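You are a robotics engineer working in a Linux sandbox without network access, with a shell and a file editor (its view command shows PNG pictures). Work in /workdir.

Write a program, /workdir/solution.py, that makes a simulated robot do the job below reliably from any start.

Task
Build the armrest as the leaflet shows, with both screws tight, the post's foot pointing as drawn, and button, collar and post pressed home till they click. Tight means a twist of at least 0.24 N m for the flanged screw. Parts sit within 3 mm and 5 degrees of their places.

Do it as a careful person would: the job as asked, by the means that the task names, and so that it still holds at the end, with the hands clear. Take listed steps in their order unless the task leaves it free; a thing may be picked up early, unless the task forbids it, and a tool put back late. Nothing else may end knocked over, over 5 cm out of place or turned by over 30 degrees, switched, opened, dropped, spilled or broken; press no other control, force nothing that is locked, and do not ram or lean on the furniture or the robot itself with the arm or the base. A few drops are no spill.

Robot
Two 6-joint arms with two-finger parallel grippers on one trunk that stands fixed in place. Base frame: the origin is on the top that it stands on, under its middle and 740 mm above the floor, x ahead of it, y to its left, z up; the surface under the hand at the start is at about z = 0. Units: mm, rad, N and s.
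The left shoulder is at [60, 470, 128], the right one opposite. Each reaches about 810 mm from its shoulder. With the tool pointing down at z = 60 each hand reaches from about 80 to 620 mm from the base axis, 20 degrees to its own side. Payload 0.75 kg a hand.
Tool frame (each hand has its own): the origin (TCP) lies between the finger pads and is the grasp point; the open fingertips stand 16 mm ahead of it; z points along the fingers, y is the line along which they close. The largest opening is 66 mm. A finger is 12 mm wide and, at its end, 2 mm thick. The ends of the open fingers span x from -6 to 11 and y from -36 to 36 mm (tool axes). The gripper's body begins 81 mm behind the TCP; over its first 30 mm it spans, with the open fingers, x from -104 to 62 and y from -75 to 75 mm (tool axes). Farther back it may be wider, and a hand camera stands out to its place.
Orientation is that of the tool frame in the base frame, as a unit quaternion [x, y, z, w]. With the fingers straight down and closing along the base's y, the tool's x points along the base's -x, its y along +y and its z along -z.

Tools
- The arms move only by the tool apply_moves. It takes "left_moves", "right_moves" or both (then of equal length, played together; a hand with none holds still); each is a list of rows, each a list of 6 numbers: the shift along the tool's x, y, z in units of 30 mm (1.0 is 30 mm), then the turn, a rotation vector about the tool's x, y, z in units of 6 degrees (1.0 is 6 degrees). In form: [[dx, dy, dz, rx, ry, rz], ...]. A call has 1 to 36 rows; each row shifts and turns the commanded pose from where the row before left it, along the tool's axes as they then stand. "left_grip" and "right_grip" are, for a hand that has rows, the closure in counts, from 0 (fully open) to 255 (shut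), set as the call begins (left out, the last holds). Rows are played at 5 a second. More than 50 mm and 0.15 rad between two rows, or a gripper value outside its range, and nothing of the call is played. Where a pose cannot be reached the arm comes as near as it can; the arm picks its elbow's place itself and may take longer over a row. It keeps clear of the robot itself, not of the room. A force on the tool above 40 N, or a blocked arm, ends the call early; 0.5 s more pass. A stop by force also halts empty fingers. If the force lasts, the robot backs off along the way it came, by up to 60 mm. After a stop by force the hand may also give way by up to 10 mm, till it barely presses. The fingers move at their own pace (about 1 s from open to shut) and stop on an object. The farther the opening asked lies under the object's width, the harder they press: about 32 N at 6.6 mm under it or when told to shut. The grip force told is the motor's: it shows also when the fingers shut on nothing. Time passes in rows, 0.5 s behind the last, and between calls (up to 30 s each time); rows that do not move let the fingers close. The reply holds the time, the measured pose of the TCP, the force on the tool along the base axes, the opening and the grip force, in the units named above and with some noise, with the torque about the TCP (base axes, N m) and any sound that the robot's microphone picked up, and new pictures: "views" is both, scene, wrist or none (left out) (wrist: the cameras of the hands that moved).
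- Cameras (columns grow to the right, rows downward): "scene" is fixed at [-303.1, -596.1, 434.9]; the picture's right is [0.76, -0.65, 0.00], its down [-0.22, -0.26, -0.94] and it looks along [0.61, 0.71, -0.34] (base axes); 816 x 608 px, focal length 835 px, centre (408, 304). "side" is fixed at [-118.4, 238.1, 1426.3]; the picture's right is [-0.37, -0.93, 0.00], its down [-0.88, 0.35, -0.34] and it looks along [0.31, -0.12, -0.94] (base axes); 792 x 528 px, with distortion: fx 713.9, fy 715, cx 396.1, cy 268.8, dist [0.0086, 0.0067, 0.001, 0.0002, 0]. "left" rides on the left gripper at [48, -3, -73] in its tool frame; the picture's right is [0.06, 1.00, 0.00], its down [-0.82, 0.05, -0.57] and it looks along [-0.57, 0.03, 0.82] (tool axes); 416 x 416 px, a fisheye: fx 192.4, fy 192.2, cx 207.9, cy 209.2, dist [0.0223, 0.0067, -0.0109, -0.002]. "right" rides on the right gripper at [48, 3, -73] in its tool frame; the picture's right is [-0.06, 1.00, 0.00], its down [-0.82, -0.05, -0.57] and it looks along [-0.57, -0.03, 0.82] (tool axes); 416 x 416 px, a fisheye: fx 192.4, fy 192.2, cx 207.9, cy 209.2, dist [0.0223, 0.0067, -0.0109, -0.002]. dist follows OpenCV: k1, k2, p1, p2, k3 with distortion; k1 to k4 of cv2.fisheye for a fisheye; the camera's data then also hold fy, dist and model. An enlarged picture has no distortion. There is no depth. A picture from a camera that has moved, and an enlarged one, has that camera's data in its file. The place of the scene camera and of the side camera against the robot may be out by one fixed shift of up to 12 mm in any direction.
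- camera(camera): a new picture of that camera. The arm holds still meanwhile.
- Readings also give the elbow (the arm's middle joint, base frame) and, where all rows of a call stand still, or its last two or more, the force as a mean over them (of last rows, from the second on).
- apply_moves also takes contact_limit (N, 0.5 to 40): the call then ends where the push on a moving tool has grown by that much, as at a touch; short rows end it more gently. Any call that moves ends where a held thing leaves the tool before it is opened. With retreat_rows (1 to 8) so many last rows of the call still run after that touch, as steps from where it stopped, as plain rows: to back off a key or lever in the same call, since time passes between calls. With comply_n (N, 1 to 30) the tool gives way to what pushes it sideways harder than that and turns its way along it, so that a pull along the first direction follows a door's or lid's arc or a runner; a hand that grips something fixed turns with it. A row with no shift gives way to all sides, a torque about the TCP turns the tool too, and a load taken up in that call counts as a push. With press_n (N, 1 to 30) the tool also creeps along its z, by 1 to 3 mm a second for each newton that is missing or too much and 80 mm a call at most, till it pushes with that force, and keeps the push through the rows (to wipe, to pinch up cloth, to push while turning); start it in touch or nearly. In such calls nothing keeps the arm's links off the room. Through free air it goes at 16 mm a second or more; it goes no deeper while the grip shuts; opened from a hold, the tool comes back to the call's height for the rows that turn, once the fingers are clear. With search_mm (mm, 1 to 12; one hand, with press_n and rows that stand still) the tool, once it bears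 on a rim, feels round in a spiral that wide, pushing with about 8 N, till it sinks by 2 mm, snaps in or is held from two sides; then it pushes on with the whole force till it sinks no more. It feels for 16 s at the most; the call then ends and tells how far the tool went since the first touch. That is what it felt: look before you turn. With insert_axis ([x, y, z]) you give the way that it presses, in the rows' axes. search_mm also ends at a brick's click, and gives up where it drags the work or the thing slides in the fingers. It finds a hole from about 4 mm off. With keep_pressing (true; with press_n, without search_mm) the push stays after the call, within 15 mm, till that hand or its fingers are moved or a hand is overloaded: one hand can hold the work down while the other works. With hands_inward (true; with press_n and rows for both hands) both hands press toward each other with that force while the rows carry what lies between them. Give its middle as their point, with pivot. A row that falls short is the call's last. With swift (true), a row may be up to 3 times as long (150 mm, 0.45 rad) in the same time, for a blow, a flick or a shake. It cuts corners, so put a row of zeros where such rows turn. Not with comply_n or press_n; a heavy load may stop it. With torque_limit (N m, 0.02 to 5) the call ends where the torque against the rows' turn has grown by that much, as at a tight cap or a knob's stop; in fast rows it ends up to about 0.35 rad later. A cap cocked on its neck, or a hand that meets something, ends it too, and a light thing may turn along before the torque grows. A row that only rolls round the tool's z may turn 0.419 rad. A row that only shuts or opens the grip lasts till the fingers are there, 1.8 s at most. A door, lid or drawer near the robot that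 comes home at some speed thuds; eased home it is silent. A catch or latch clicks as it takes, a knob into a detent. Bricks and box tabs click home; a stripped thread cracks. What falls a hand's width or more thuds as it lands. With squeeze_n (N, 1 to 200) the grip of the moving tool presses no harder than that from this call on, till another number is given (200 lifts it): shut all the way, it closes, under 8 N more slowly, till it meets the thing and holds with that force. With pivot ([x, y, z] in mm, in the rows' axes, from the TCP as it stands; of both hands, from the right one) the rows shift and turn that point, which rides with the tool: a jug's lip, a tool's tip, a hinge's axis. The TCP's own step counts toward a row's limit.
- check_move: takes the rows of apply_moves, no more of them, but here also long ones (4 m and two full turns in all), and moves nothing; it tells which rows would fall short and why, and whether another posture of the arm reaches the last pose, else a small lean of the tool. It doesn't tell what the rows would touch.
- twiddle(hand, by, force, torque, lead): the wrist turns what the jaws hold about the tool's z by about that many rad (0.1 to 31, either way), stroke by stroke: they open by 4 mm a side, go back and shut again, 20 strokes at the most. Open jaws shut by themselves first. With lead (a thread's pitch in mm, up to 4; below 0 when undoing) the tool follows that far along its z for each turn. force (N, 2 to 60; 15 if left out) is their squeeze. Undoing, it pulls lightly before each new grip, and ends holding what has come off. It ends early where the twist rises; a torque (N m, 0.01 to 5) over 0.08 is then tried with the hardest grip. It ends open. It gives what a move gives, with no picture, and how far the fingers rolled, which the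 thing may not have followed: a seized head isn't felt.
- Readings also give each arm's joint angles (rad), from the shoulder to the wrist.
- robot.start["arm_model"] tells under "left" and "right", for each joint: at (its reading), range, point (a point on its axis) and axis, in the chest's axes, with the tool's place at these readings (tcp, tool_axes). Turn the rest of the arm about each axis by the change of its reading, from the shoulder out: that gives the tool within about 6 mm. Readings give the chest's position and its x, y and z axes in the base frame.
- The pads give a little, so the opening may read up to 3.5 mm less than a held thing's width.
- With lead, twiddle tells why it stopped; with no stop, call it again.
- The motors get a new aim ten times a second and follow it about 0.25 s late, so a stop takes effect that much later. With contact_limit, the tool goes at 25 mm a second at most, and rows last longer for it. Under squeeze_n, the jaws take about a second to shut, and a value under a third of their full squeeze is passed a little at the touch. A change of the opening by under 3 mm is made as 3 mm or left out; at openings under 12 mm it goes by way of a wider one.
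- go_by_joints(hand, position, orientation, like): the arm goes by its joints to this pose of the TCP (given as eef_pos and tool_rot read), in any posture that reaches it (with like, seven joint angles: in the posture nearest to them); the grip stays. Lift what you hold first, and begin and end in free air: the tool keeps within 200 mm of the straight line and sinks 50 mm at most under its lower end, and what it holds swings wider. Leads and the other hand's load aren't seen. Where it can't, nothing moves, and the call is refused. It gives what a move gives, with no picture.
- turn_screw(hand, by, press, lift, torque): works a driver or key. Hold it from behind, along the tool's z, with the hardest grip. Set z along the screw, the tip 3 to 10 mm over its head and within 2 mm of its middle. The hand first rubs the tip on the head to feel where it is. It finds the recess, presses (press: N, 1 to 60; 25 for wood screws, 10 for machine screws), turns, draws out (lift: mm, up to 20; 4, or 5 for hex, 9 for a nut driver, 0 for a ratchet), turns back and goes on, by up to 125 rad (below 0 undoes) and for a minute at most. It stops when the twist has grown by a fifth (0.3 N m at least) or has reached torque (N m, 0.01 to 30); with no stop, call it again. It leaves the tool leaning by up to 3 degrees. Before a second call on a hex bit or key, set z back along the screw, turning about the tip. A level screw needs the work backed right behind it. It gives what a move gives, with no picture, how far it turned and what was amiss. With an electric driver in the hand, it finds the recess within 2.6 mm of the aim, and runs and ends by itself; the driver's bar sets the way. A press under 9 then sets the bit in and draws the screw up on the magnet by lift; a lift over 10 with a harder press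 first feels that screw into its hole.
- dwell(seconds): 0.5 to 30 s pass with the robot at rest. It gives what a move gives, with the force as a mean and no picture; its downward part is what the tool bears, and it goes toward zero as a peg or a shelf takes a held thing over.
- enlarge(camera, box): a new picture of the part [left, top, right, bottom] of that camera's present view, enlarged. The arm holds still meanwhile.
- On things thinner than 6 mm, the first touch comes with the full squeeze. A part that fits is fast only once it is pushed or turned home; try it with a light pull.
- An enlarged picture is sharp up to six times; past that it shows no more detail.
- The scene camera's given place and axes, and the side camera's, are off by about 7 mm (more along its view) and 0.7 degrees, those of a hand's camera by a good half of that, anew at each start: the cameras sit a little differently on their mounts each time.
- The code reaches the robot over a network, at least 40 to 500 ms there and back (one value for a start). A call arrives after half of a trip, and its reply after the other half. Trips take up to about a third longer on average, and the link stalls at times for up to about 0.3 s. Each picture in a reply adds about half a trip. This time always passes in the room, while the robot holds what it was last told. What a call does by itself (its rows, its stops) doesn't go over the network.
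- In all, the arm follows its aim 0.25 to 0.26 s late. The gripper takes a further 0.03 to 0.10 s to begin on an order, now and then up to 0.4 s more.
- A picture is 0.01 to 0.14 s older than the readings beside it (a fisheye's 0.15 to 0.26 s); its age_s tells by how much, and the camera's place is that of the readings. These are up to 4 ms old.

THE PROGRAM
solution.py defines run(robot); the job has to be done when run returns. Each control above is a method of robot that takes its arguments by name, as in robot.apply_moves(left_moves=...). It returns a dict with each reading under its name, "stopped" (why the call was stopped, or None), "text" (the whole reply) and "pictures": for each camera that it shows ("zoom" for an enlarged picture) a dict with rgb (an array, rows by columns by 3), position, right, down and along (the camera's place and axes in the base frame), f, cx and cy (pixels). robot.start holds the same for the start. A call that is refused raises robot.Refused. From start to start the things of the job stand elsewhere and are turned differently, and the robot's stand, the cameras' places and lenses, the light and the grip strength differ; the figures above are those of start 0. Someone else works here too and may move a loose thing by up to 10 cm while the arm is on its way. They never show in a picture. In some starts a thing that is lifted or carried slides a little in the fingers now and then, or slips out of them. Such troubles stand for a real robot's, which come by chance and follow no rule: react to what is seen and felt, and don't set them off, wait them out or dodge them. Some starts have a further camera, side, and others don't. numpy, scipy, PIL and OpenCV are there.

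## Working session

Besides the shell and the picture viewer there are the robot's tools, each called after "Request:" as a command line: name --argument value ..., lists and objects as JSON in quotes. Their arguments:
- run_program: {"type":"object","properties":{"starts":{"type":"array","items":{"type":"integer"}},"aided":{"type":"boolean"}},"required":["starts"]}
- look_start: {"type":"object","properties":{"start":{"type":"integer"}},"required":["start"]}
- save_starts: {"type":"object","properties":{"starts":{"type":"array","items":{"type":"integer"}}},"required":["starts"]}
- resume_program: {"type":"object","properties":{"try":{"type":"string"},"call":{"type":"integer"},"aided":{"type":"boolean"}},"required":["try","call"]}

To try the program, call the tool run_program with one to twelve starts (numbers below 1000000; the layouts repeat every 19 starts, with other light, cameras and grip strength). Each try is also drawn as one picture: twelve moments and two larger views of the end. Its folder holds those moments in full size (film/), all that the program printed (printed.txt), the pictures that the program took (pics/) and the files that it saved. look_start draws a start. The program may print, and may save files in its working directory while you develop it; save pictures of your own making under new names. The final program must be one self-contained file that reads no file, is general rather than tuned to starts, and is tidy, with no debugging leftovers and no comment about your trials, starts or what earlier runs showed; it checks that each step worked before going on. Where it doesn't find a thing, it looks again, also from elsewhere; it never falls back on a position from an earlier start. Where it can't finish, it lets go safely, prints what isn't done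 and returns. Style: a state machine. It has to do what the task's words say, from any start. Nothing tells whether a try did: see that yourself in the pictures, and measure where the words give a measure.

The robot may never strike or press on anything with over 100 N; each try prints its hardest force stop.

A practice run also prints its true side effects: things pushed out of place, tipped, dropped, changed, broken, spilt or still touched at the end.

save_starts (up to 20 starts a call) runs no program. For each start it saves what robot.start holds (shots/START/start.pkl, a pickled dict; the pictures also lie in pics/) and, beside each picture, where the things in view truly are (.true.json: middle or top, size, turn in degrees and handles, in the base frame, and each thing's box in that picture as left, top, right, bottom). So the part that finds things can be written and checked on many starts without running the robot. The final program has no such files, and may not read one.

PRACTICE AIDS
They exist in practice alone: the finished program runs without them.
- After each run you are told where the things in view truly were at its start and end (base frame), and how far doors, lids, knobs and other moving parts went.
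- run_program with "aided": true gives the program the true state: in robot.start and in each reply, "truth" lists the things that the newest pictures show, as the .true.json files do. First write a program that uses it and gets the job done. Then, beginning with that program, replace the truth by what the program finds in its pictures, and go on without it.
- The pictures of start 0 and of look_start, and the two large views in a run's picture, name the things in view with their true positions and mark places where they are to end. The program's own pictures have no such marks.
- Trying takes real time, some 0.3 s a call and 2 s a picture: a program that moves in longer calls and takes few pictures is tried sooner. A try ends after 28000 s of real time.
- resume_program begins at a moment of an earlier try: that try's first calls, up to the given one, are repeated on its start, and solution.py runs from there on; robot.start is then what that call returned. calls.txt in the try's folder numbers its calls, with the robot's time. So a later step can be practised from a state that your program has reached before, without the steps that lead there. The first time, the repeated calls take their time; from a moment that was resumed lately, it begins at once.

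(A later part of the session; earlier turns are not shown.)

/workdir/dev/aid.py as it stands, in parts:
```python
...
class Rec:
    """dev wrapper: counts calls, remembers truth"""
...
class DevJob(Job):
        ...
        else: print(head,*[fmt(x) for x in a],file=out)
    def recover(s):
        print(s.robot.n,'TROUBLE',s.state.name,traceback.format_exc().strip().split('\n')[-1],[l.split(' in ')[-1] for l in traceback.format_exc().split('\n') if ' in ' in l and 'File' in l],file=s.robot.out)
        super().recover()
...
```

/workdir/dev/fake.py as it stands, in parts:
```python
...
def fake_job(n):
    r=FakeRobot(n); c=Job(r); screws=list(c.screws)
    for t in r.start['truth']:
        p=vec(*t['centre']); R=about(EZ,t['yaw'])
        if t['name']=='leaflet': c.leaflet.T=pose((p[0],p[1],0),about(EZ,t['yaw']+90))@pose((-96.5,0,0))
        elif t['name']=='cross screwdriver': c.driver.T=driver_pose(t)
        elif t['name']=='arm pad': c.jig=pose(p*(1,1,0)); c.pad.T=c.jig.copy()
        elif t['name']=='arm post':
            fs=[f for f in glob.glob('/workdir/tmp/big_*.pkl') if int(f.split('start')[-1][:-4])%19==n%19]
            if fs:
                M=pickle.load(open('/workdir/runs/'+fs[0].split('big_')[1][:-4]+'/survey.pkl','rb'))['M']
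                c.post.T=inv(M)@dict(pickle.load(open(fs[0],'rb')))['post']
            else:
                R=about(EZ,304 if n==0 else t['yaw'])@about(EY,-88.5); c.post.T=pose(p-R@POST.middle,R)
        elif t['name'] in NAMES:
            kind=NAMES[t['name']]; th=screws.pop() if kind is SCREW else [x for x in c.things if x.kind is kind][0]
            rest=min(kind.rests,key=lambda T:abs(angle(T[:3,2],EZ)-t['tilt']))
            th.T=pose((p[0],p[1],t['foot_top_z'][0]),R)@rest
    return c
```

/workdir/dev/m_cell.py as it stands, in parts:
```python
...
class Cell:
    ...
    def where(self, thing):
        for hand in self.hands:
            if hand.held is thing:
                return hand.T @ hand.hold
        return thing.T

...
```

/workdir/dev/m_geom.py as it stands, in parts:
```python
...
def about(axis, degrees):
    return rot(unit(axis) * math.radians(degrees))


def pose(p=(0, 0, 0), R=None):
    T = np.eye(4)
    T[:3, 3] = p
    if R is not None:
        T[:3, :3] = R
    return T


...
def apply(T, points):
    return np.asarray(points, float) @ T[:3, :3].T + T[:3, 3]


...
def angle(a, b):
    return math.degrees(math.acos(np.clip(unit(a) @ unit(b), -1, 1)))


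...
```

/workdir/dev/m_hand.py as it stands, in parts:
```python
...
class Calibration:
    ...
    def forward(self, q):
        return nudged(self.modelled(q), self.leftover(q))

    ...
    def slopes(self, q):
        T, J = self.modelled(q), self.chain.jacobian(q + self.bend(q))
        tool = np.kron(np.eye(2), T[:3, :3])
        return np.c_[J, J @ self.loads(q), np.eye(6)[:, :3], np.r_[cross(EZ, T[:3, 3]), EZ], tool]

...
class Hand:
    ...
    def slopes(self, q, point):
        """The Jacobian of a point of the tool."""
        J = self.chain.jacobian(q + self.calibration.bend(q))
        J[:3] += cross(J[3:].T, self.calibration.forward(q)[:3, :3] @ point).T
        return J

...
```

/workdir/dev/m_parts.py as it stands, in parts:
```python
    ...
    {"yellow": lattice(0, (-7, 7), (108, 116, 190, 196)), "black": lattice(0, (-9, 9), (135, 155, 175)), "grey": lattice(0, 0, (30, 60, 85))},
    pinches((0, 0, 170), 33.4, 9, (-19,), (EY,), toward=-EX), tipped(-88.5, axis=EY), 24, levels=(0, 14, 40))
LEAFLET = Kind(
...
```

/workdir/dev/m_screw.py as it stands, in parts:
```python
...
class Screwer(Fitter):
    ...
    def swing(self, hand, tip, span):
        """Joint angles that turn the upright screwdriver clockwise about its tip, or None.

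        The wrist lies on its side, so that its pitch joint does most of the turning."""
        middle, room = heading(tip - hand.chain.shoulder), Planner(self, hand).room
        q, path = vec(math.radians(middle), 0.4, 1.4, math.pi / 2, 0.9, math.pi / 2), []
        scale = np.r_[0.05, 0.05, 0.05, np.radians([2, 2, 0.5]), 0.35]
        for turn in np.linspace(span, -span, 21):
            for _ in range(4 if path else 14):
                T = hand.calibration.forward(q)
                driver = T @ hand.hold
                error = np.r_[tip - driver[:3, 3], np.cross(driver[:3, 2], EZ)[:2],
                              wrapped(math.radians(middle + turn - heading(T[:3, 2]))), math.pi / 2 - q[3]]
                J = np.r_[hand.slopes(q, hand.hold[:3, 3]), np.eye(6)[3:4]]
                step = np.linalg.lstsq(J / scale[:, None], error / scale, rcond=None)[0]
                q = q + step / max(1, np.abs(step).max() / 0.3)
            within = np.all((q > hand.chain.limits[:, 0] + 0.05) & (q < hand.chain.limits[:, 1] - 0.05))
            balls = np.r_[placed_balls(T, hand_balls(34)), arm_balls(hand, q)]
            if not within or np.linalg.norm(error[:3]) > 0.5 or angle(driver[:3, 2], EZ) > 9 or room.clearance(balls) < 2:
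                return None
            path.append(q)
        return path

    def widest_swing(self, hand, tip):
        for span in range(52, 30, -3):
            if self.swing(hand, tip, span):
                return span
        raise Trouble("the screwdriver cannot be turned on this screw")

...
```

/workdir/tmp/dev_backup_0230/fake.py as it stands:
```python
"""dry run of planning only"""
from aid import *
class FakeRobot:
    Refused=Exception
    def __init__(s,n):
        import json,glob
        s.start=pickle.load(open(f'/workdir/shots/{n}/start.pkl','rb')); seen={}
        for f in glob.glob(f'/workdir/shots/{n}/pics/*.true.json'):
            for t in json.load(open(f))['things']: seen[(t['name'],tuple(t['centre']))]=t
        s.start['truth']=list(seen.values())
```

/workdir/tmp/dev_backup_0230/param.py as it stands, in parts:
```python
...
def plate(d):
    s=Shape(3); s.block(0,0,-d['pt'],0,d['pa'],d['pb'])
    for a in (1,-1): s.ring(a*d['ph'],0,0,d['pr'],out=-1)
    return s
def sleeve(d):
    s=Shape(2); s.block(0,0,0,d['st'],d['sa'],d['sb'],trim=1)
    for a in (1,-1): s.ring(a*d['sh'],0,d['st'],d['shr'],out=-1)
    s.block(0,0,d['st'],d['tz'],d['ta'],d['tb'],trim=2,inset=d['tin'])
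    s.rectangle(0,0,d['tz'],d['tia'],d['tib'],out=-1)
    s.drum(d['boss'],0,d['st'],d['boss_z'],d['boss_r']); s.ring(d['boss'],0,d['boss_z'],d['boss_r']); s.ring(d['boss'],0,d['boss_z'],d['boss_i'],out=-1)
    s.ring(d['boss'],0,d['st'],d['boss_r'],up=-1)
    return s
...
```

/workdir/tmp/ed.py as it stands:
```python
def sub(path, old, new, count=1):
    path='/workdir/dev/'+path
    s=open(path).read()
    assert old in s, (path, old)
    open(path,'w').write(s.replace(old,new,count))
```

```bash
cd /workdir; python tmp/t51.py | cut -c1-260; cat dev/m_vision.py | sed -n 1,347p
```

```text
0 | -85 | 49:e0.0 a0 c89[-1. 16.] arm60 | 24:e0.0 a0 c89[-1. 16.] arm60 | 0:e0.0 a5 c79[-1. 16.] arm60 | -24:e0.0 a0 c84[-1. 16.] arm60 | -49:e0.0 a0 c81[-10. -10.] arm60
0 | 85 | 49:e0.0 a0 c41[ -85. -128.] arm60 | 24:e0.0 a0 c32[ -85. -128.] arm60 | 0:e0.0 a1 c44[ -85. -128.] arm60 | -24:e0.0 a0 c71[-20. -42.] arm60 | -49:e0.0 a0 c74[-16. -30.] arm60
4 | -85 | 49:e0.0 a0 c88[-1. 16.] arm60 | 24:e0.0 a0 c89[-1. 16.] arm60 | 0:e0.9 a6 c78[-1. 16.] arm60 | -24:e0.0 a0 c84[-1. 16.] arm60 | -49:e0.0 a0 c81[-10. -10.] arm60
4 | 85 | 49:e0.0 a0 c43[ -85. -128.] arm60 | 24:e0.0 a0 c32[ -85. -128.] arm60 | 0:e0.0 a3 c42[ -85. -128.] arm60 | -24:e0.0 a0 c71[-20. -42.] arm60 | -49:e0.0 a0 c43[   0. -200.] arm49
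9 | -85 | 49:e0.0 a0 c88[-1. 16.] arm60 | 24:e0.0 a0 c90[-1. 16.] arm60 | 0:e0.0 a4 c81[-1. 16.] arm60 | -24:e0.0 a0 c84[-1. 16.] arm60 | -49:e0.0 a0 c81[-10. -10.] arm60
9 | 85 | 49:e7.5 a1 c41[ -85. -128.] arm60 | 24:e0.0 a1 c32[ -85. -128.] arm60 | 0:e0.0 a3 c42[ -85. -128.] arm60 | -24:e0.0 a1 c70[-20. -42.] arm60 | -49:e4.1 a0 c72[-16. -30.] arm60
3 | -85 | 49:e0.0 a0 c89[-1. 16.] arm60 | 24:e0.0 a0 c89[-1. 16.] arm60 | 0:e0.0 a4 c80[-1. 16.] arm60 | -24:e0.0 a0 c84[-1. 16.] arm60 | -49:e0.0 a0 c79[-12. -19.] arm60
3 | 85 | 49:e0.0 a0 c37[ -85. -128.] arm60 | 24:e0.0 a1 c32[ -85. -128.] arm60 | 0:e0.0 a2 c49[ -85. -128.] arm60 | -24:e0.0 a1 c71[-20. -42.] arm60 | -49:e0.0 a0 c75[-16. -30.] arm60
[[ 0.3  0.2  0.9]
 [ 0.1 -1.   0.2]
 [ 0.9 -0.  -0.3]] [ 1.3  0.9  0.7  1.9 -1.2  1.4]
from m_geom import *


# ---------------------------------------------------------------------------
# Pictures, shapes and fitting a shape's edges to pictures
# ---------------------------------------------------------------------------
class View:
    """A picture and its camera. `told` is the camera's pose as given, `T` the best estimate."""

    def __init__(self, picture):
        self.rgb = np.ascontiguousarray(picture["rgb"])
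        self.height, self.width = self.rgb.shape[:2]
        axes = np.c_[picture["right"], picture["down"], picture["along"]]
        self.told = pose(picture["position"], Rotation.from_matrix(axes).as_matrix())
        self.T = self.told.copy()
        self.f = float(picture["f"])
        self.focal = vec(self.f, picture.get("fy", self.f))
        self.centre = vec(picture["cx"], picture["cy"]) - 0.5
        self.model = picture.get("model")
        self.dist = picture.get("dist")
        self.smooth = cv2.GaussianBlur(self.rgb.astype(np.float32), (0, 0), 0.7)
        self.valid = np.ones((self.height, self.width), np.uint8)
        self._edge_maps = {}
        if self.model == "fisheye":
            rows, cols = np.mgrid[:self.height, :self.width]
            radius = np.hypot(cols - self.centre[0], rows - self.centre[1])
            self.valid[radius > 0.505 * self.width] = 0

    def bend(self, theta):
        k, t2 = self.dist, theta * theta
        return theta * (1 + t2 * (k[0] + t2 * (k[1] + t2 * (k[2] + t2 * k[3]))))

    def project(self, points):
        """Pixels of points; those behind the camera land far outside."""
        X = (np.asarray(points, float) - self.T[:3, 3]) @ self.T[:3, :3]
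        if self.model == "fisheye":
            r = np.hypot(X[..., 0], X[..., 1]) + 1e-9
            theta = np.arctan2(r, X[..., 2])
            xy = X[..., :2] * (np.where(theta < 1.35, self.bend(theta), 10 * theta) / r)[..., None]
        else:
            xy = X[..., :2] / np.maximum(X[..., 2:], 1e-3)
            if self.model == "radial":
                k1, k2, p1, p2, k3 = self.dist
                x, y = xy[..., 0], xy[..., 1]
                r2 = np.minimum(x * x + y * y, 2.0)
                scale = 1 + r2 * (k1 + r2 * (k2 + r2 * k3))
                xy = np.stack([x * scale + 2 * p1 * x * y + p2 * (r2 + 2 * x * x),
                               y * scale + p1 * (r2 + 2 * y * y) + 2 * p2 * x * y], -1)
        return xy * self.focal + self.centre

    def rays(self, pixels):
        """Unit directions of pixels."""
        xy = (np.asarray(pixels, float) - self.centre) / self.focal
        if self.model == "fisheye":
            r = np.linalg.norm(xy, axis=-1, keepdims=True) + 1e-9
            theta = np.minimum(r, 1.35)
            for _ in range(5):
                theta = np.minimum(theta + r - self.bend(theta), 1.35)
            X = np.concatenate([xy / r * np.sin(theta), np.cos(theta)], -1)
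        else:
            X = unit(np.concatenate([xy, np.ones_like(xy[..., :1])], -1))
        return X @ self.T[:3, :3].T

    def on_plane(self, pixels, height):
        d = self.rays(pixels)
        return self.T[:3, 3] + d * ((height - self.T[2, 3]) / np.minimum(d[..., 2:], -1e-3))

    def edge_maps(self, blur):
        """How much the picture looks like an edge, for each of eight directions of the normal."""
        if blur not in self._edge_maps:
            gx, gy = (cv2.Sobel(self.smooth, cv2.CV_32F, *d) / 8 for d in ((1, 0), (0, 1)))
            xx, xy, yy = (gx * gx).sum(2), (gx * gy).sum(2), (gy * gy).sum(2)
            floor = (3.0 + 0.02 * self.smooth.mean(2)) ** 2
            maps = []
            for a in np.arange(8) * math.pi / 8:
                c, s = math.cos(a), math.sin(a)
                across = c * c * xx + 2 * c * s * xy + s * s * yy
                m = (np.maximum(2 * across - xx - yy, 0) / (xx + yy + floor)) ** 2 * self.valid
                m = cv2.GaussianBlur(m.astype(np.float32), (0, 0), blur)
                maps.append(m - cv2.blur(m, (int(8 * blur) | 1,) * 2) * 0.6)
            self._edge_maps[blur] = np.array(maps)
        return self._edge_maps[blur]

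    def shows(self, pixels, margin=2):
        u, v = pixels[..., 0], pixels[..., 1]
        inside = (u >= margin) & (v >= margin) & (u <= self.width - 1 - margin) & (v <= self.height - 1 - margin)
        return inside & (self.valid[np.clip(v, 0, self.height - 1).astype(int), np.clip(u, 0, self.width - 1).astype(int)] > 0)


def sample(image, pixels):
    """Bilinear values of an image at a 2-d array of pixels."""
    return cv2.remap(image, np.clip(pixels, -1e4, 1e4).astype(np.float32), None, cv2.INTER_LINEAR,
                     borderMode=cv2.BORDER_REPLICATE)


class Shape:
    """A rigid thing: points along its edges, and the boxes and cylinders that it fills."""

    def __init__(self, step=2.0):
        self.step = step
        self.rows = np.zeros((0, 13))      # point, tangent, the two faces' normals, weight
        self.limbs = []                    # upright round walls: x, y, z0, z1, both radii, weight
        self.boxes = []                    # middle, half sizes
        self.drums = []                    # x, y, radius, z0, z1

    def add(self, points, tangents, n1, n2, weight):
        parts = [np.broadcast_to(np.asarray(a, float), points.shape) for a in (points, tangents, n1, n2)]
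        self.rows = np.r_[self.rows, np.c_[np.hstack(parts), np.full(len(points), weight)]]

    def line(self, a, b, n1, n2, trim=0.0, weight=1.0):
        a, b = vec(*a), vec(*b)
        length, t = np.linalg.norm(b - a), unit(b - a)
        count = max(1, round((length - 2 * trim) / self.step))
        along = trim + (np.arange(count) + 0.5) / count * (length - 2 * trim)
        self.add(a + along[:, None] * t, t, n1, n2, weight)

    def ring(self, x, y, z, radius, up=1, out=1, weight=1.0, lean=0.0):
        """A level circle between a flat face (up or down) and a wall that faces out or in."""
        count = max(20, round(2 * math.pi * radius / self.step))
        a = (np.arange(count) + 0.5) * 2 * math.pi / count
        radial = np.c_[np.cos(a), np.sin(a), 0 * a]
        self.add(vec(x, y, z) + radius * radial, cross(EZ, radial), unit(up * EZ + lean * out * radial), out * radial, weight)

    def rectangle(self, x, y, z, a, b, up=1, out=1, trim=0.0, weight=1.0):
        """A level rectangle of half sizes a and b between a flat face and walls."""
        for s in (1, -1):
            self.line((x - a, y + s * b, z), (x + a, y + s * b, z), up * EZ, out * s * EY, trim, weight)
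            self.line((x + s * a, y - b, z), (x + s * a, y + b, z), up * EZ, out * s * EX, trim, weight)

    def solid(self, x, y, z0, z1, a, b):
        self.boxes.append((vec(x, y, (z0 + z1) / 2), vec(a, b, (z1 - z0) / 2)))

    def block(self, x, y, z0, z1, a, b, trim=0.0, weight=1.0, foot=True, inset=0.0):
        self.solid(x, y, z0, z1, a, b)
        self.rectangle(x, y, z1, a, b, 1, 1, trim, weight)
        if foot:
            self.rectangle(x, y, z0, a, b, -1, 1, trim, weight)
        for s in (1, -1):
            for t in (1, -1):
                cx, cy = x + s * (a - inset), y + t * (b - inset)
                self.line((cx, cy, z0), (cx, cy, z1), s * EX, t * EY, 0.5, weight)

    def drum(self, x, y, z0, z1, radius, weight=1.0):
        self.drums.append(vec(x, y, radius, z0, z1))
        if weight:
            self.limbs.append((x, y, z0, z1, radius, radius, weight))

    def lathe(self, profile, weight=1.0):
        """A body turned about z, given by heights and radii."""
        for (z0, r0), (z1, r1) in zip(profile, profile[1:]):
            self.drums.append(vec(0, 0, min(r0, r1), z0, z1))
            self.limbs.append((0, 0, z0, z1, r0, r1, weight))

    def ball(self):
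        """The middle and radius of a ball round all that the shape fills."""
        solids = self.boxes + [(vec(x, y, (z0 + z1) / 2), vec(r, r, (z1 - z0) / 2)) for x, y, r, z0, z1 in self.drums]
        low, high = np.min([m - h for m, h in solids], 0), np.max([m + h for m, h in solids], 0)
        return (low + high) / 2, np.linalg.norm(high - low) / 2

    def edges(self, eye):
        """Points, tangents, outward directions and weights of the edges that face the eye."""
        P, n1, n2 = self.rows[:, :3], self.rows[:, 6:9], self.rows[:, 9:12]
        sight = unit(eye - P)
        keep = np.maximum((sight * n1).sum(1), (sight * n2).sum(1)) > 0.06
        out = [np.c_[self.rows[keep, :6], (n1 + n2)[keep], self.rows[keep, 12]]]
        for x, y, z0, z1, r0, r1, weight in self.limbs:
            slope = (r1 - r0) / (z1 - z0)
            cosine = (r0 + slope * (eye[2] - z0)) / (math.hypot(eye[0] - x, eye[1] - y) + 1e-9)
            if abs(cosine) < 0.75:
                count = max(2, round(math.hypot(z1 - z0, r1 - r0) / self.step))
                along = (np.arange(count)[:, None] + 0.5) / count * (z1 - z0)
                for side in (1, -1):
                    a = math.atan2(eye[1] - y, eye[0] - x) + side * math.acos(cosine)
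                    c, s = math.cos(a), math.sin(a)
                    rows = np.tile(vec(x + r0 * c, y + r0 * s, z0, slope * c, slope * s, 1, c, s, -slope, weight), (count, 1))
                    rows[:, :3] += along * rows[:, 3:6]
                    out.append(rows)
        out = np.vstack(out)
        return out[:, :3], out[:, 3:6], out[:, 6:9], out[:, 9]

    def entry(self, eye, d, grow=-0.4):
        """After how many of the steps d each ray from the eye meets the shape (all in its own frame)."""
        d = np.where(np.abs(d) < 1e-9, 1e-9, d)
        spans = []
        for middle, half in self.boxes:
            half = np.maximum(half + grow, 0.05)
            t0, t1 = (middle - half - eye) / d, (middle + half - eye) / d
            spans.append((np.minimum(t0, t1).max(1), np.maximum(t0, t1).min(1)))
        for x, y, radius, z0, z1 in self.drums:
            o = eye[:2] - (x, y)
            a, b = (d[:, :2] ** 2).sum(1), d[:, :2] @ o
            s = np.sqrt(np.maximum(b * b - a * (o @ o - (radius + grow) ** 2), 0))
            t0, t1 = (z0 - grow - eye[2]) / d[:, 2], (z1 + grow - eye[2]) / d[:, 2]
            spans.append((np.maximum((-b - s) / a, np.minimum(t0, t1)), np.minimum((-b + s) / a, np.maximum(t0, t1))))
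        return np.min([np.where((near < far) & (far > 0), near, np.inf) for near, far in spans], 0)

    def hides(self, eye, points, grow=-0.4):
        return self.entry(eye, points - eye, grow) < 1


def seen_edges(view, shape, T, others=(), margin=2):
    """The shape's edge points that the view shows, as points, tangents, outward directions, weights."""
    eye = view.T[:3, 3]
    own_eye = apply(inv(T), eye)
    P, tangent, outward, weight = shape.edges(own_eye)
    keep = view.shows(view.project(apply(T, P)), margin)
    keep[keep] = ~shape.hides(own_eye, P[keep] + 0.5 * outward[keep])
    for other, place, grow in others:
        back = inv(place)
        keep[keep] = ~other.hides(apply(back, eye), apply(back @ T, P[keep]), grow)
    return P[keep], tangent[keep], outward[keep], weight[keep]


def edge_normals(view, P, tangent, outward):
    """Pixels of edge points and the unit normals of the edges there."""
    u = view.project(P)
    t = unit(view.project(P + 0.1 * tangent) - u)
    n = np.c_[t[:, 1], -t[:, 0]]
    flip = ((view.project(P + 0.1 * outward) - u) * n).sum(1) < 0
    n[flip] *= -1
    return u, n


def edge_steps(view, u, n, reach, count=4):
    """The strongest colour steps along the normals, as offsets (px) and strengths."""
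    offsets = np.arange(-math.ceil(reach) - 2, math.ceil(reach) + 3, 1.0)
    line = u[:, None] + offsets[None, :, None] * n[:, None]
    t = np.c_[-n[:, 1], n[:, 0]][:, None]
    profile = sum(sample(view.smooth, line + s * t) for s in (-1.2, 0, 1.2)) / 3
    step = np.linalg.norm(profile[:, 2:] - profile[:, :-2], axis=2) / (2 + 0.012 * profile[:, 1:-1].mean(2))
    a, b, c = step[:, :-2], step[:, 1:-1], step[:, 2:]
    peak = (b >= a) & (b > c) & (b > 1.6) & view.shows(line[:, 2:-2], 1)
    where = offsets[2:-2] + 0.5 * (a - c) / np.minimum(a - 2 * b + c, -1e-6)
    strength = np.where(peak, b, 0)
    order = np.argsort(-strength, 1)[:, :count]
    strength = np.take_along_axis(strength, order, 1)
    return np.where(strength > 0, np.take_along_axis(where, order, 1), 1e3), strength


class Fit:
    """A fitted pose with its covariance, the share of edges that were found, and their number."""

    def __init__(self, T, cov=None, share=0.0, count=0, rms=9.0):
        self.T, self.share, self.count, self.rms = T, share, count, rms
        self.cov = np.eye(6) * 1e4 if cov is None else cov
        self.score = 0.0

    @property
    def p(self):
        return self.T[:3, 3]


def carried(offset):
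    """Maps a body's twist at its origin to its twist at a point this far from there."""
    lever = np.eye(6)
    lever[:3, 3:] = cross(np.eye(3), np.asarray(offset, float)).T
    return lever


def spread(shift, turn, axes=np.eye(3), offset=(0, 0, 0)):
    """Information matrix for standard deviations in mm and degrees along the given axes, at a point of a body."""
    info = np.zeros((6, 6))
    info[:3, :3] = axes @ np.diag(1 / (np.ones(3) * shift) ** 2) @ axes.T
    info[3:, 3:] = axes @ np.diag(1 / np.radians(np.ones(3) * turn) ** 2) @ axes.T
    return carried(offset).T @ info @ carried(offset)


def pixel_jacobian(view, P, origin):
    """Change of the pixels of points per twist about the origin: N x 2 x 6."""
    u = view.project(P)
    J = np.stack([(view.project(P + 0.01 * e) - u) / 0.01 for e in np.eye(3)], -1)
    return np.concatenate([J, cross((P - origin)[:, None], J)], -1)


def fit_shape(views, shape, start, prior, others=(), reach=(8, 4, 2.5), centre=None, swell=0.2):
    """Moves a shape from its start pose till its edges lie on the pictures' edges.

    `prior` is the information matrix of the pose about `centre` (by default the start). All edges
    together may lie about `swell` mm farther out or in, so that a size alone tells little of a distance."""
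    centre = start if centre is None else centre
    T, result, grown = start.copy(), Fit(start), 0.0
    for radius in reach:
        data = []
        for view in views:
            P, tangent, outward, weight = seen_edges(view, shape, T, others)
            if len(P):
                u, n = edge_normals(view, apply(T, P), tangent @ T[:3, :3].T, outward @ T[:3, :3].T)
                data.append((view, P, u, n, weight) + edge_steps(view, u, n, radius))
        if not data:
            return Fit(start)
        for scale in np.geomspace(radius, max(0.35 * radius, 1.1), 4):
            H, g = np.pad(prior, (0, 1)), np.r_[prior @ gap(centre, T), -grown / swell ** 2]
            H[6, 6] = swell ** -2
            residuals, weights = [], []
            for view, P, u, n, weight, offset, strength in data:
                W = apply(T, P)
                J = np.einsum("ni,nij->nj", n, pixel_jacobian(view, W, T[:3, 3]))
                J = np.c_[J, np.linalg.norm(J[:, :3], axis=1)]
                r = offset - (((view.project(W) - u) * n).sum(1) + grown * J[:, 6])[:, None]
                trust = strength / (strength + 8)
                best = np.argmax(trust * np.exp(-0.5 * (r / scale) ** 2) - 1e-9 * np.abs(r), 1)[:, None]
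                r, trust = np.take_along_axis(r, best, 1)[:, 0], np.take_along_axis(trust, best, 1)[:, 0]
                w = weight * trust * np.clip(1 - (r / (1.5 * scale)) ** 2, 0, 1) ** 2
                w = w * min(1.0, 120 / len(P)) / (0.45 * scale) ** 2
                H += (J.T * w) @ J
                g += (J.T * w) @ np.where(w > 0, r, 0)
                residuals.append(r)
                weights.append(weight)
            step = np.linalg.solve(H, g)
            T, grown = nudged(T, step[:6]), np.clip(grown + step[6], -2 * swell, 2 * swell)
        r, w = np.concatenate(residuals), np.concatenate(weights)
        good = np.abs(r) < 1.2
        result = Fit(T, np.linalg.inv(H)[:6, :6], (w * good).sum() / w.sum(), int(good.sum()),
                     float(np.sqrt(np.mean(r[good] ** 2))) if good.any() else 9.0)
    return result


def shift_scores(view, u, n, weight, reach, blur=1.5):
    """Mean edge likeness of edge points for every shift of the picture within the reach."""
    maps = np.pad(view.edge_maps(blur), ((0, 0), (reach, reach + 1), (reach, reach + 1)))
    bins = np.round(np.arctan2(n[:, 1], n[:, 0]) / (math.pi / 8)).astype(int) % 8
    size = 2 * reach + 1
    score = np.zeros((size, size), np.float32)
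    for (col, row), k, w in zip(np.round(u).astype(int), bins, weight):
        score += w * maps[k, row:row + size, col:col + size]
    return score / max(weight.sum(), 1e-9)


def search_shape(view, shape, T, reach, others=(), turns=(0,), axis=None, blur=1.5, limit=500):
    """Coarse search: swings the shape round the camera and turns it about an axis through it."""
    eye, best = view.T[:3, 3], (-1.0, T)
    P, tangent, outward, weight = seen_edges(view, shape, T, others)
    if len(P) < 8:
        return best
    every = len(P) // limit + 1
    P, tangent, outward, weight = P[::every], tangent[::every], outward[::every], weight[::every]
    middle = apply(T, P).mean(0)
    for degrees in turns:
        turned = pose(middle, about(middle - eye if axis is None else axis, degrees)) @ pose(-middle) @ T
        u, n = edge_normals(view, apply(turned, P), tangent @ turned[:3, :3].T, outward @ turned[:3, :3].T)
        keep = view.shows(u, 0)
        score = shift_scores(view, u[keep], n[keep], weight[keep], reach, blur) * keep.mean()
        row, col = np.unravel_index(np.argmax(score), score.shape)
        if score[row, col] > best[0]:
            moved = view.rays(view.project(middle) + (col - reach, row - reach))
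            best = (float(score[row, col]), pose(eye, turn_onto(middle - eye, moved)) @ pose(-eye) @ turned)
    return best
```

```bash
cd /workdir; cat > tmp/e1.py <<'EOF'
import sys; sys.path.insert(0,'/workdir/tmp')
from ed import sub
sub('m_screw.py','''            for _ in range(4 if path else 14):
''','''            for damping in (4,) * (6 if path else 16) + (20, 20):
''')
sub('m_screw.py','''                J = np.r_[hand.slopes(q, hand.hold[:3, 3]), np.eye(6)[3:4]]
                step = np.linalg.lstsq(J / scale[:, None], error / scale, rcond=None)[0]
''','''                J = np.r_[hand.slopes(q, hand.hold[:3, 3]), np.eye(6)[3:4]] / scale[:, None]
                step = np.linalg.solve(J.T @ J + damping ** 2 * np.eye(6), J.T @ (error / scale))
''')
EOF
python tmp/e1.py; cat > tmp/t52.py <<'EOF'
import sys; sys.path.insert(0,'/workdir/dev')
from fake import *
for n in (0,4,9,3,2):
    c=fake_job(n); h=c.hands[1]
    c.sleeve.T=c.jig@pose((0,0,42),about(EZ,-90)); c.plate.T=c.jig@pose((0,0,38),about(EZ,-90))
    h.held,h.hold=c.driver,inv(DRIVER.grasps[0].tool)
    for y in (-85,85):
        tip=apply(c.jig,(0,y,54)); t0=time.time()
        try: sp=c.widest_swing(h,tip)
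        except Trouble: print(n,y,'none'); continue
        path=c.swing(h,tip,sp); P=np.array(path)
        D=[h.calibration.forward(q)@h.hold for q in path]
        print(n,y,sp,'%.2fs'%(time.time()-t0),'err %.2f'%max(np.linalg.norm(d[:3,3]-tip) for d in D),'tilt %.1f'%max(angle(d[:3,2],EZ) for d in D),'dq',np.abs(np.diff(P,axis=0)).max(0).round(2).tolist(),'q3 %.2f..%.2f'%(P[:,3].min(),P[:,3].max()))
EOF
python tmp/t52.py
```

```text
0 -85 52 0.10s err 0.00 tilt 5.2 dq [0.07, 0.05, 0.07, 0.57, 0.16, 0.6] q3 1.20..2.06
0 85 52 0.10s err 0.00 tilt 0.6 dq [0.04, 0.08, 0.15, 0.06, 0.12, 0.04] q3 1.23..1.91
4 -85 52 0.10s err 0.00 tilt 5.9 dq [0.1, 0.05, 0.07, 0.8, 0.2, 0.83] q3 1.18..2.13
4 85 52 0.10s err 0.00 tilt 2.6 dq [0.05, 0.06, 0.1, 0.23, 0.13, 0.27] q3 1.31..1.83
9 -85 52 0.10s err 0.00 tilt 4.1 dq [0.05, 0.05, 0.08, 0.39, 0.14, 0.43] q3 1.28..1.93
9 85 52 0.10s err 0.00 tilt 4.1 dq [0.04, 0.15, 0.3, 0.29, 0.16, 0.25] q3 1.13..2.01
3 -85 52 0.10s err 0.00 tilt 4.5 dq [0.06, 0.05, 0.08, 0.44, 0.14, 0.48] q3 1.25..1.97
3 85 52 0.10s err 0.00 tilt 1.9 dq [0.04, 0.13, 0.24, 0.17, 0.14, 0.13] q3 1.18..1.96
2 -85 52 0.10s err 0.00 tilt 5.4 dq [0.07, 0.05, 0.07, 0.6, 0.16, 0.64] q3 1.19..2.08
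2 85 52 0.10s err 0.00 tilt 0.5 dq [0.04, 0.07, 0.13, 0.05, 0.12, 0.07] q3 1.26..1.88
```

```bash
cd /workdir; cat > tmp/e1.py <<'EOF'
import sys; sys.path.insert(0,'/workdir/tmp')
from ed import sub
sub('m_screw.py','np.radians([2, 2, 0.5]), 0.35]','np.radians([2, 2, 0.5]), 0.2]')
sub('m_parts.py','33.4, 9, (-19,)','33.4, 9, (-20,)')
EOF
python tmp/e1.py; python tmp/t52.py; cat > solution.py <<'EOF'
import sys; sys.path.insert(0,'/workdir/dev')
from aid import *
def run(robot):
    job=DevJob(Rec(robot)); job.until='RUN_DOWN'; job.TRIES=2
    job.run()
EOF
```

```text
0 -85 52 0.11s err 0.00 tilt 4.3 dq [0.05, 0.05, 0.07, 0.16, 0.14, 0.21] q3 1.34..1.80
0 85 52 0.11s err 0.00 tilt 1.4 dq [0.04, 0.08, 0.15, 0.05, 0.12, 0.04] q3 1.22..1.92
4 -85 52 0.11s err 0.00 tilt 4.9 dq [0.07, 0.05, 0.07, 0.21, 0.15, 0.26] q3 1.34..1.80
4 85 52 0.11s err 0.00 tilt 1.7 dq [0.04, 0.06, 0.1, 0.05, 0.13, 0.1] q3 1.30..1.84
9 -85 52 0.11s err 0.00 tilt 3.1 dq [0.05, 0.05, 0.08, 0.11, 0.13, 0.16] q3 1.32..1.82
9 85 52 0.11s err 0.00 tilt 4.5 dq [0.04, 0.13, 0.25, 0.13, 0.14, 0.09] q3 1.15..1.99
3 -85 52 0.11s err 0.00 tilt 3.5 dq [0.05, 0.05, 0.08, 0.12, 0.13, 0.17] q3 1.33..1.81
3 85 52 0.11s err 0.00 tilt 2.7 dq [0.04, 0.12, 0.23, 0.09, 0.14, 0.07] q3 1.18..1.96
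2 -85 52 0.11s err 0.00 tilt 4.4 dq [0.06, 0.05, 0.07, 0.17, 0.14, 0.22] q3 1.34..1.80
2 85 52 0.12s err 0.00 tilt 0.9 dq [0.04, 0.07, 0.13, 0.04, 0.12, 0.03] q3 1.25..1.89
```

Request:
run_program --starts '[0]' --aided true

```text
start 0: the program crashed; ended at 2 s after 2 calls; force stops 0; side effects: none; picture: runs/036_start0/film.png
truly, at the start (base frame, mm): backing plate middle [335.0, 240.0, 24.0], turned 0.0 degrees; arm sleeve middle [313.0, 434.0, 50.0], turned 164.0 degrees; button spring middle [269.0, 114.0, 13.0], turned -168.0 degrees; flanged screw middle [470.0, 62.0, 9.0], turned 33.0 degrees; flanged screw middle [369.0, -191.0, 9.0], turned -156.0 degrees; height button middle [323.0, -183.0, 11.0], turned -7.0 degrees; guide collar middle [120.0, -142.0, 9.0], turned 159.0 degrees; arm post middle [483.0, -111.0, 24.0], turned 1.0 degrees; arm pad middle [345.0, 35.0, 31.0], turned -90.0 degrees; cross screwdriver middle [435.0, -284.0, 15.0], turned -24.0 degrees; leaflet middle [629.0, 75.0, 133.0], turned -90.0 degrees
truly, at the end (base frame, mm): backing plate middle [335.0, 240.0, 24.0], turned 0.0 degrees; arm sleeve middle [313.0, 434.0, 50.0], turned 164.0 degrees; button spring middle [269.0, 114.0, 13.0], turned -168.0 degrees; flanged screw middle [470.0, 62.0, 9.0], turned 33.0 degrees; flanged screw middle [369.0, -191.0, 9.0], turned -156.0 degrees; height button middle [323.0, -183.0, 11.0], turned -7.0 degrees; guide collar middle [120.0, -142.0, 9.0], turned 159.0 degrees; arm post middle [483.0, -111.0, 24.0], turned 1.0 degrees; arm pad middle [345.0, 35.0, 31.0], turned -90.0 degrees; cross screwdriver middle [435.0, -284.0, 15.0], turned -24.0 degrees; leaflet middle [629.0, 75.0, 133.0],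 turned -90.0 degrees
Traceback (most recent call last):
  File "solution.py", line 5, in run
    job.run()
    ~~~~~~~^^
  File "/workdir/dev/m_job.py", line 35, in run
    self.state = getattr(self, "do_" + self.state.name.lower())()
                 ~~~~~~~~~~~~~~~~~~~~~~~~~~~~~~~~~~~~~~~~~~~~~~^^
  File "/workdir/dev/m_job.py", line 72, in do_survey
    self.search(self.find_fixtures(pictures))
                ~~~~~~~~~~~~~~~~~~^^^^^^^^^^
  File "/workdir/dev/m_stock.py", line 24, in find_fixtures
    hand.calibrate_mount()
    ~~~~~~~~~~~~~~~~~~~~^^
  File "/workdir/dev/m_hand.py", line 365, in calibrate_mount
    start = search_shape(view, fingers, pose(depth * self.told_mount[:3, 2]), 45, blur=2.5)[1]
            ~~~~~~~~~~~~^^^^^^^^^^^^^^^^^^^^^^^^^^^^^^^^^^^^^^^^^^^^^^^^^^^^^^^^^^^^^^^^^^^
  File "/workdir/dev/m_vision.py", line 332, in search_shape
    P, tangent, outward, weight = seen_edges(view, shape, T, others)
                                  ~~~~~~~~~~^^^^^^^^^^^^^^^^^^^^^^^^
  File "/workdir/dev/m_vision.py", line 207, in seen_edges
    keep[keep] = ~shape.hides(own_eye, P[keep] + 0.5 * outward[keep])
                  ~~~~~~~~~~~^^^^^^^^^^^^^^^^^^^^^^^^^^^^^^^^^^^^^^^^
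  File "/workdir/dev/m_vision.py", line 198, in hides
    return self.entry(eye, points - eye, grow) < 1
           ~~~~~~~~~~^^^^^^^^^^^^^^^^^^^^^^^^^
  File "/workdir/dev/m_vision.py", line 195, in entry
    return np.min([np.where((near < far) & (far > 0), near, np.inf) for near, far in spans], 0)
           ~~~~~~^^^^^^^^^^^^^^^^^^^^^^^^^^^^^^^^^^^^^^^^^^^^^^^^^^^^^^^^^^^^^^^^^^^^^^^^^^^^^^
ValueError: zero-size array to reduction operation minimum which has no identity
```

```bash
cd /workdir; cat > tmp/e1.py <<'EOF'
import sys; sys.path.insert(0,'/workdir/tmp')
from ed import sub
sub('m_vision.py','''        return np.min([np.where((near < far) & (far > 0), near, np.inf) for near, far in spans], 0)''','''        return np.min([np.where((near < far) & (far > 0), near, np.inf) for near, far in spans] + [np.full(len(d), np.inf)], 0)''')
sub('aid.py','''    def recover(s):''','''    def run(s):
        try: super().run()
        except Exception:
            traceback.print_exc(file=s.robot.out); print('CRASH',traceback.format_exc().strip().split('\\n')[-1][:200])
    def recover(s):''')
EOF
python tmp/e1.py; python -m pyflakes --version; cat > tmp/lg.sh <<'EOF'
#!/bin/bash
# usage: lg.sh RUN [from-line]
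d=$(ls -d /workdir/runs/$1* | head -1); tail -n +${2:-1} $d/log.txt | cut -c1-${3:-190}
EOF
chmod +x tmp/lg.sh
```

```text
python3.13: No module named pyflakes
```

Request:
run_program --starts '[0]' --aided true

```text
start 0: the program ran to its end; ended at 328 s after 248 calls; force stops 1, the hardest at 48 N; side effects: none; picture: runs/037_start0/film.png
truly, at the start (base frame, mm): backing plate middle [335.0, 240.0, 24.0], turned 0.0 degrees; arm sleeve middle [313.0, 434.0, 50.0], turned 164.0 degrees; button spring middle [269.0, 114.0, 13.0], turned -168.0 degrees; flanged screw middle [470.0, 62.0, 9.0], turned 33.0 degrees; flanged screw middle [369.0, -191.0, 9.0], turned -156.0 degrees; height button middle [323.0, -183.0, 11.0], turned -7.0 degrees; guide collar middle [120.0, -142.0, 9.0], turned 159.0 degrees; arm post middle [483.0, -111.0, 24.0], turned 1.0 degrees; arm pad middle [345.0, 35.0, 31.0], turned -90.0 degrees; cross screwdriver middle [435.0, -284.0, 15.0], turned -24.0 degrees; leaflet middle [629.0, 75.0, 133.0], turned -90.0 degrees
truly, at the end (base frame, mm): backing plate middle [345.0, 36.0, 40.0], turned -90.0 degrees; arm sleeve middle [345.0, 35.0, 92.0], turned -90.0 degrees; button spring middle [269.0, 114.0, 13.0], turned -168.0 degrees; flanged screw middle [345.0, 121.0, 54.0], turned -115.0 degrees; flanged screw middle [345.0, -49.0, 54.0], turned 148.0 degrees; height button middle [323.0, -183.0, 11.0], turned -7.0 degrees; guide collar middle [120.0, -142.0, 9.0], turned 159.0 degrees; arm post middle [483.0, -111.0, 24.0], turned 1.0 degrees; arm pad middle [345.0, 36.0, 31.0], turned -90.0 degrees; leaflet middle [629.0, 75.0, 133.0], turned -90.0 degrees; cross screwdriver middle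 [435.0, -284.0, 15.0], turned -24.0 degrees; marker pen middle [655.0, -405.0, 9.0], turned -105.0 degrees
setting the sleeve over the studs: the left hand was stopped: stopped in row 5 (left hand): the force on the tool passed its limit at 48 N (the readings are from after the stop); the commanded pose is now the measured one
The armrest is built.
```

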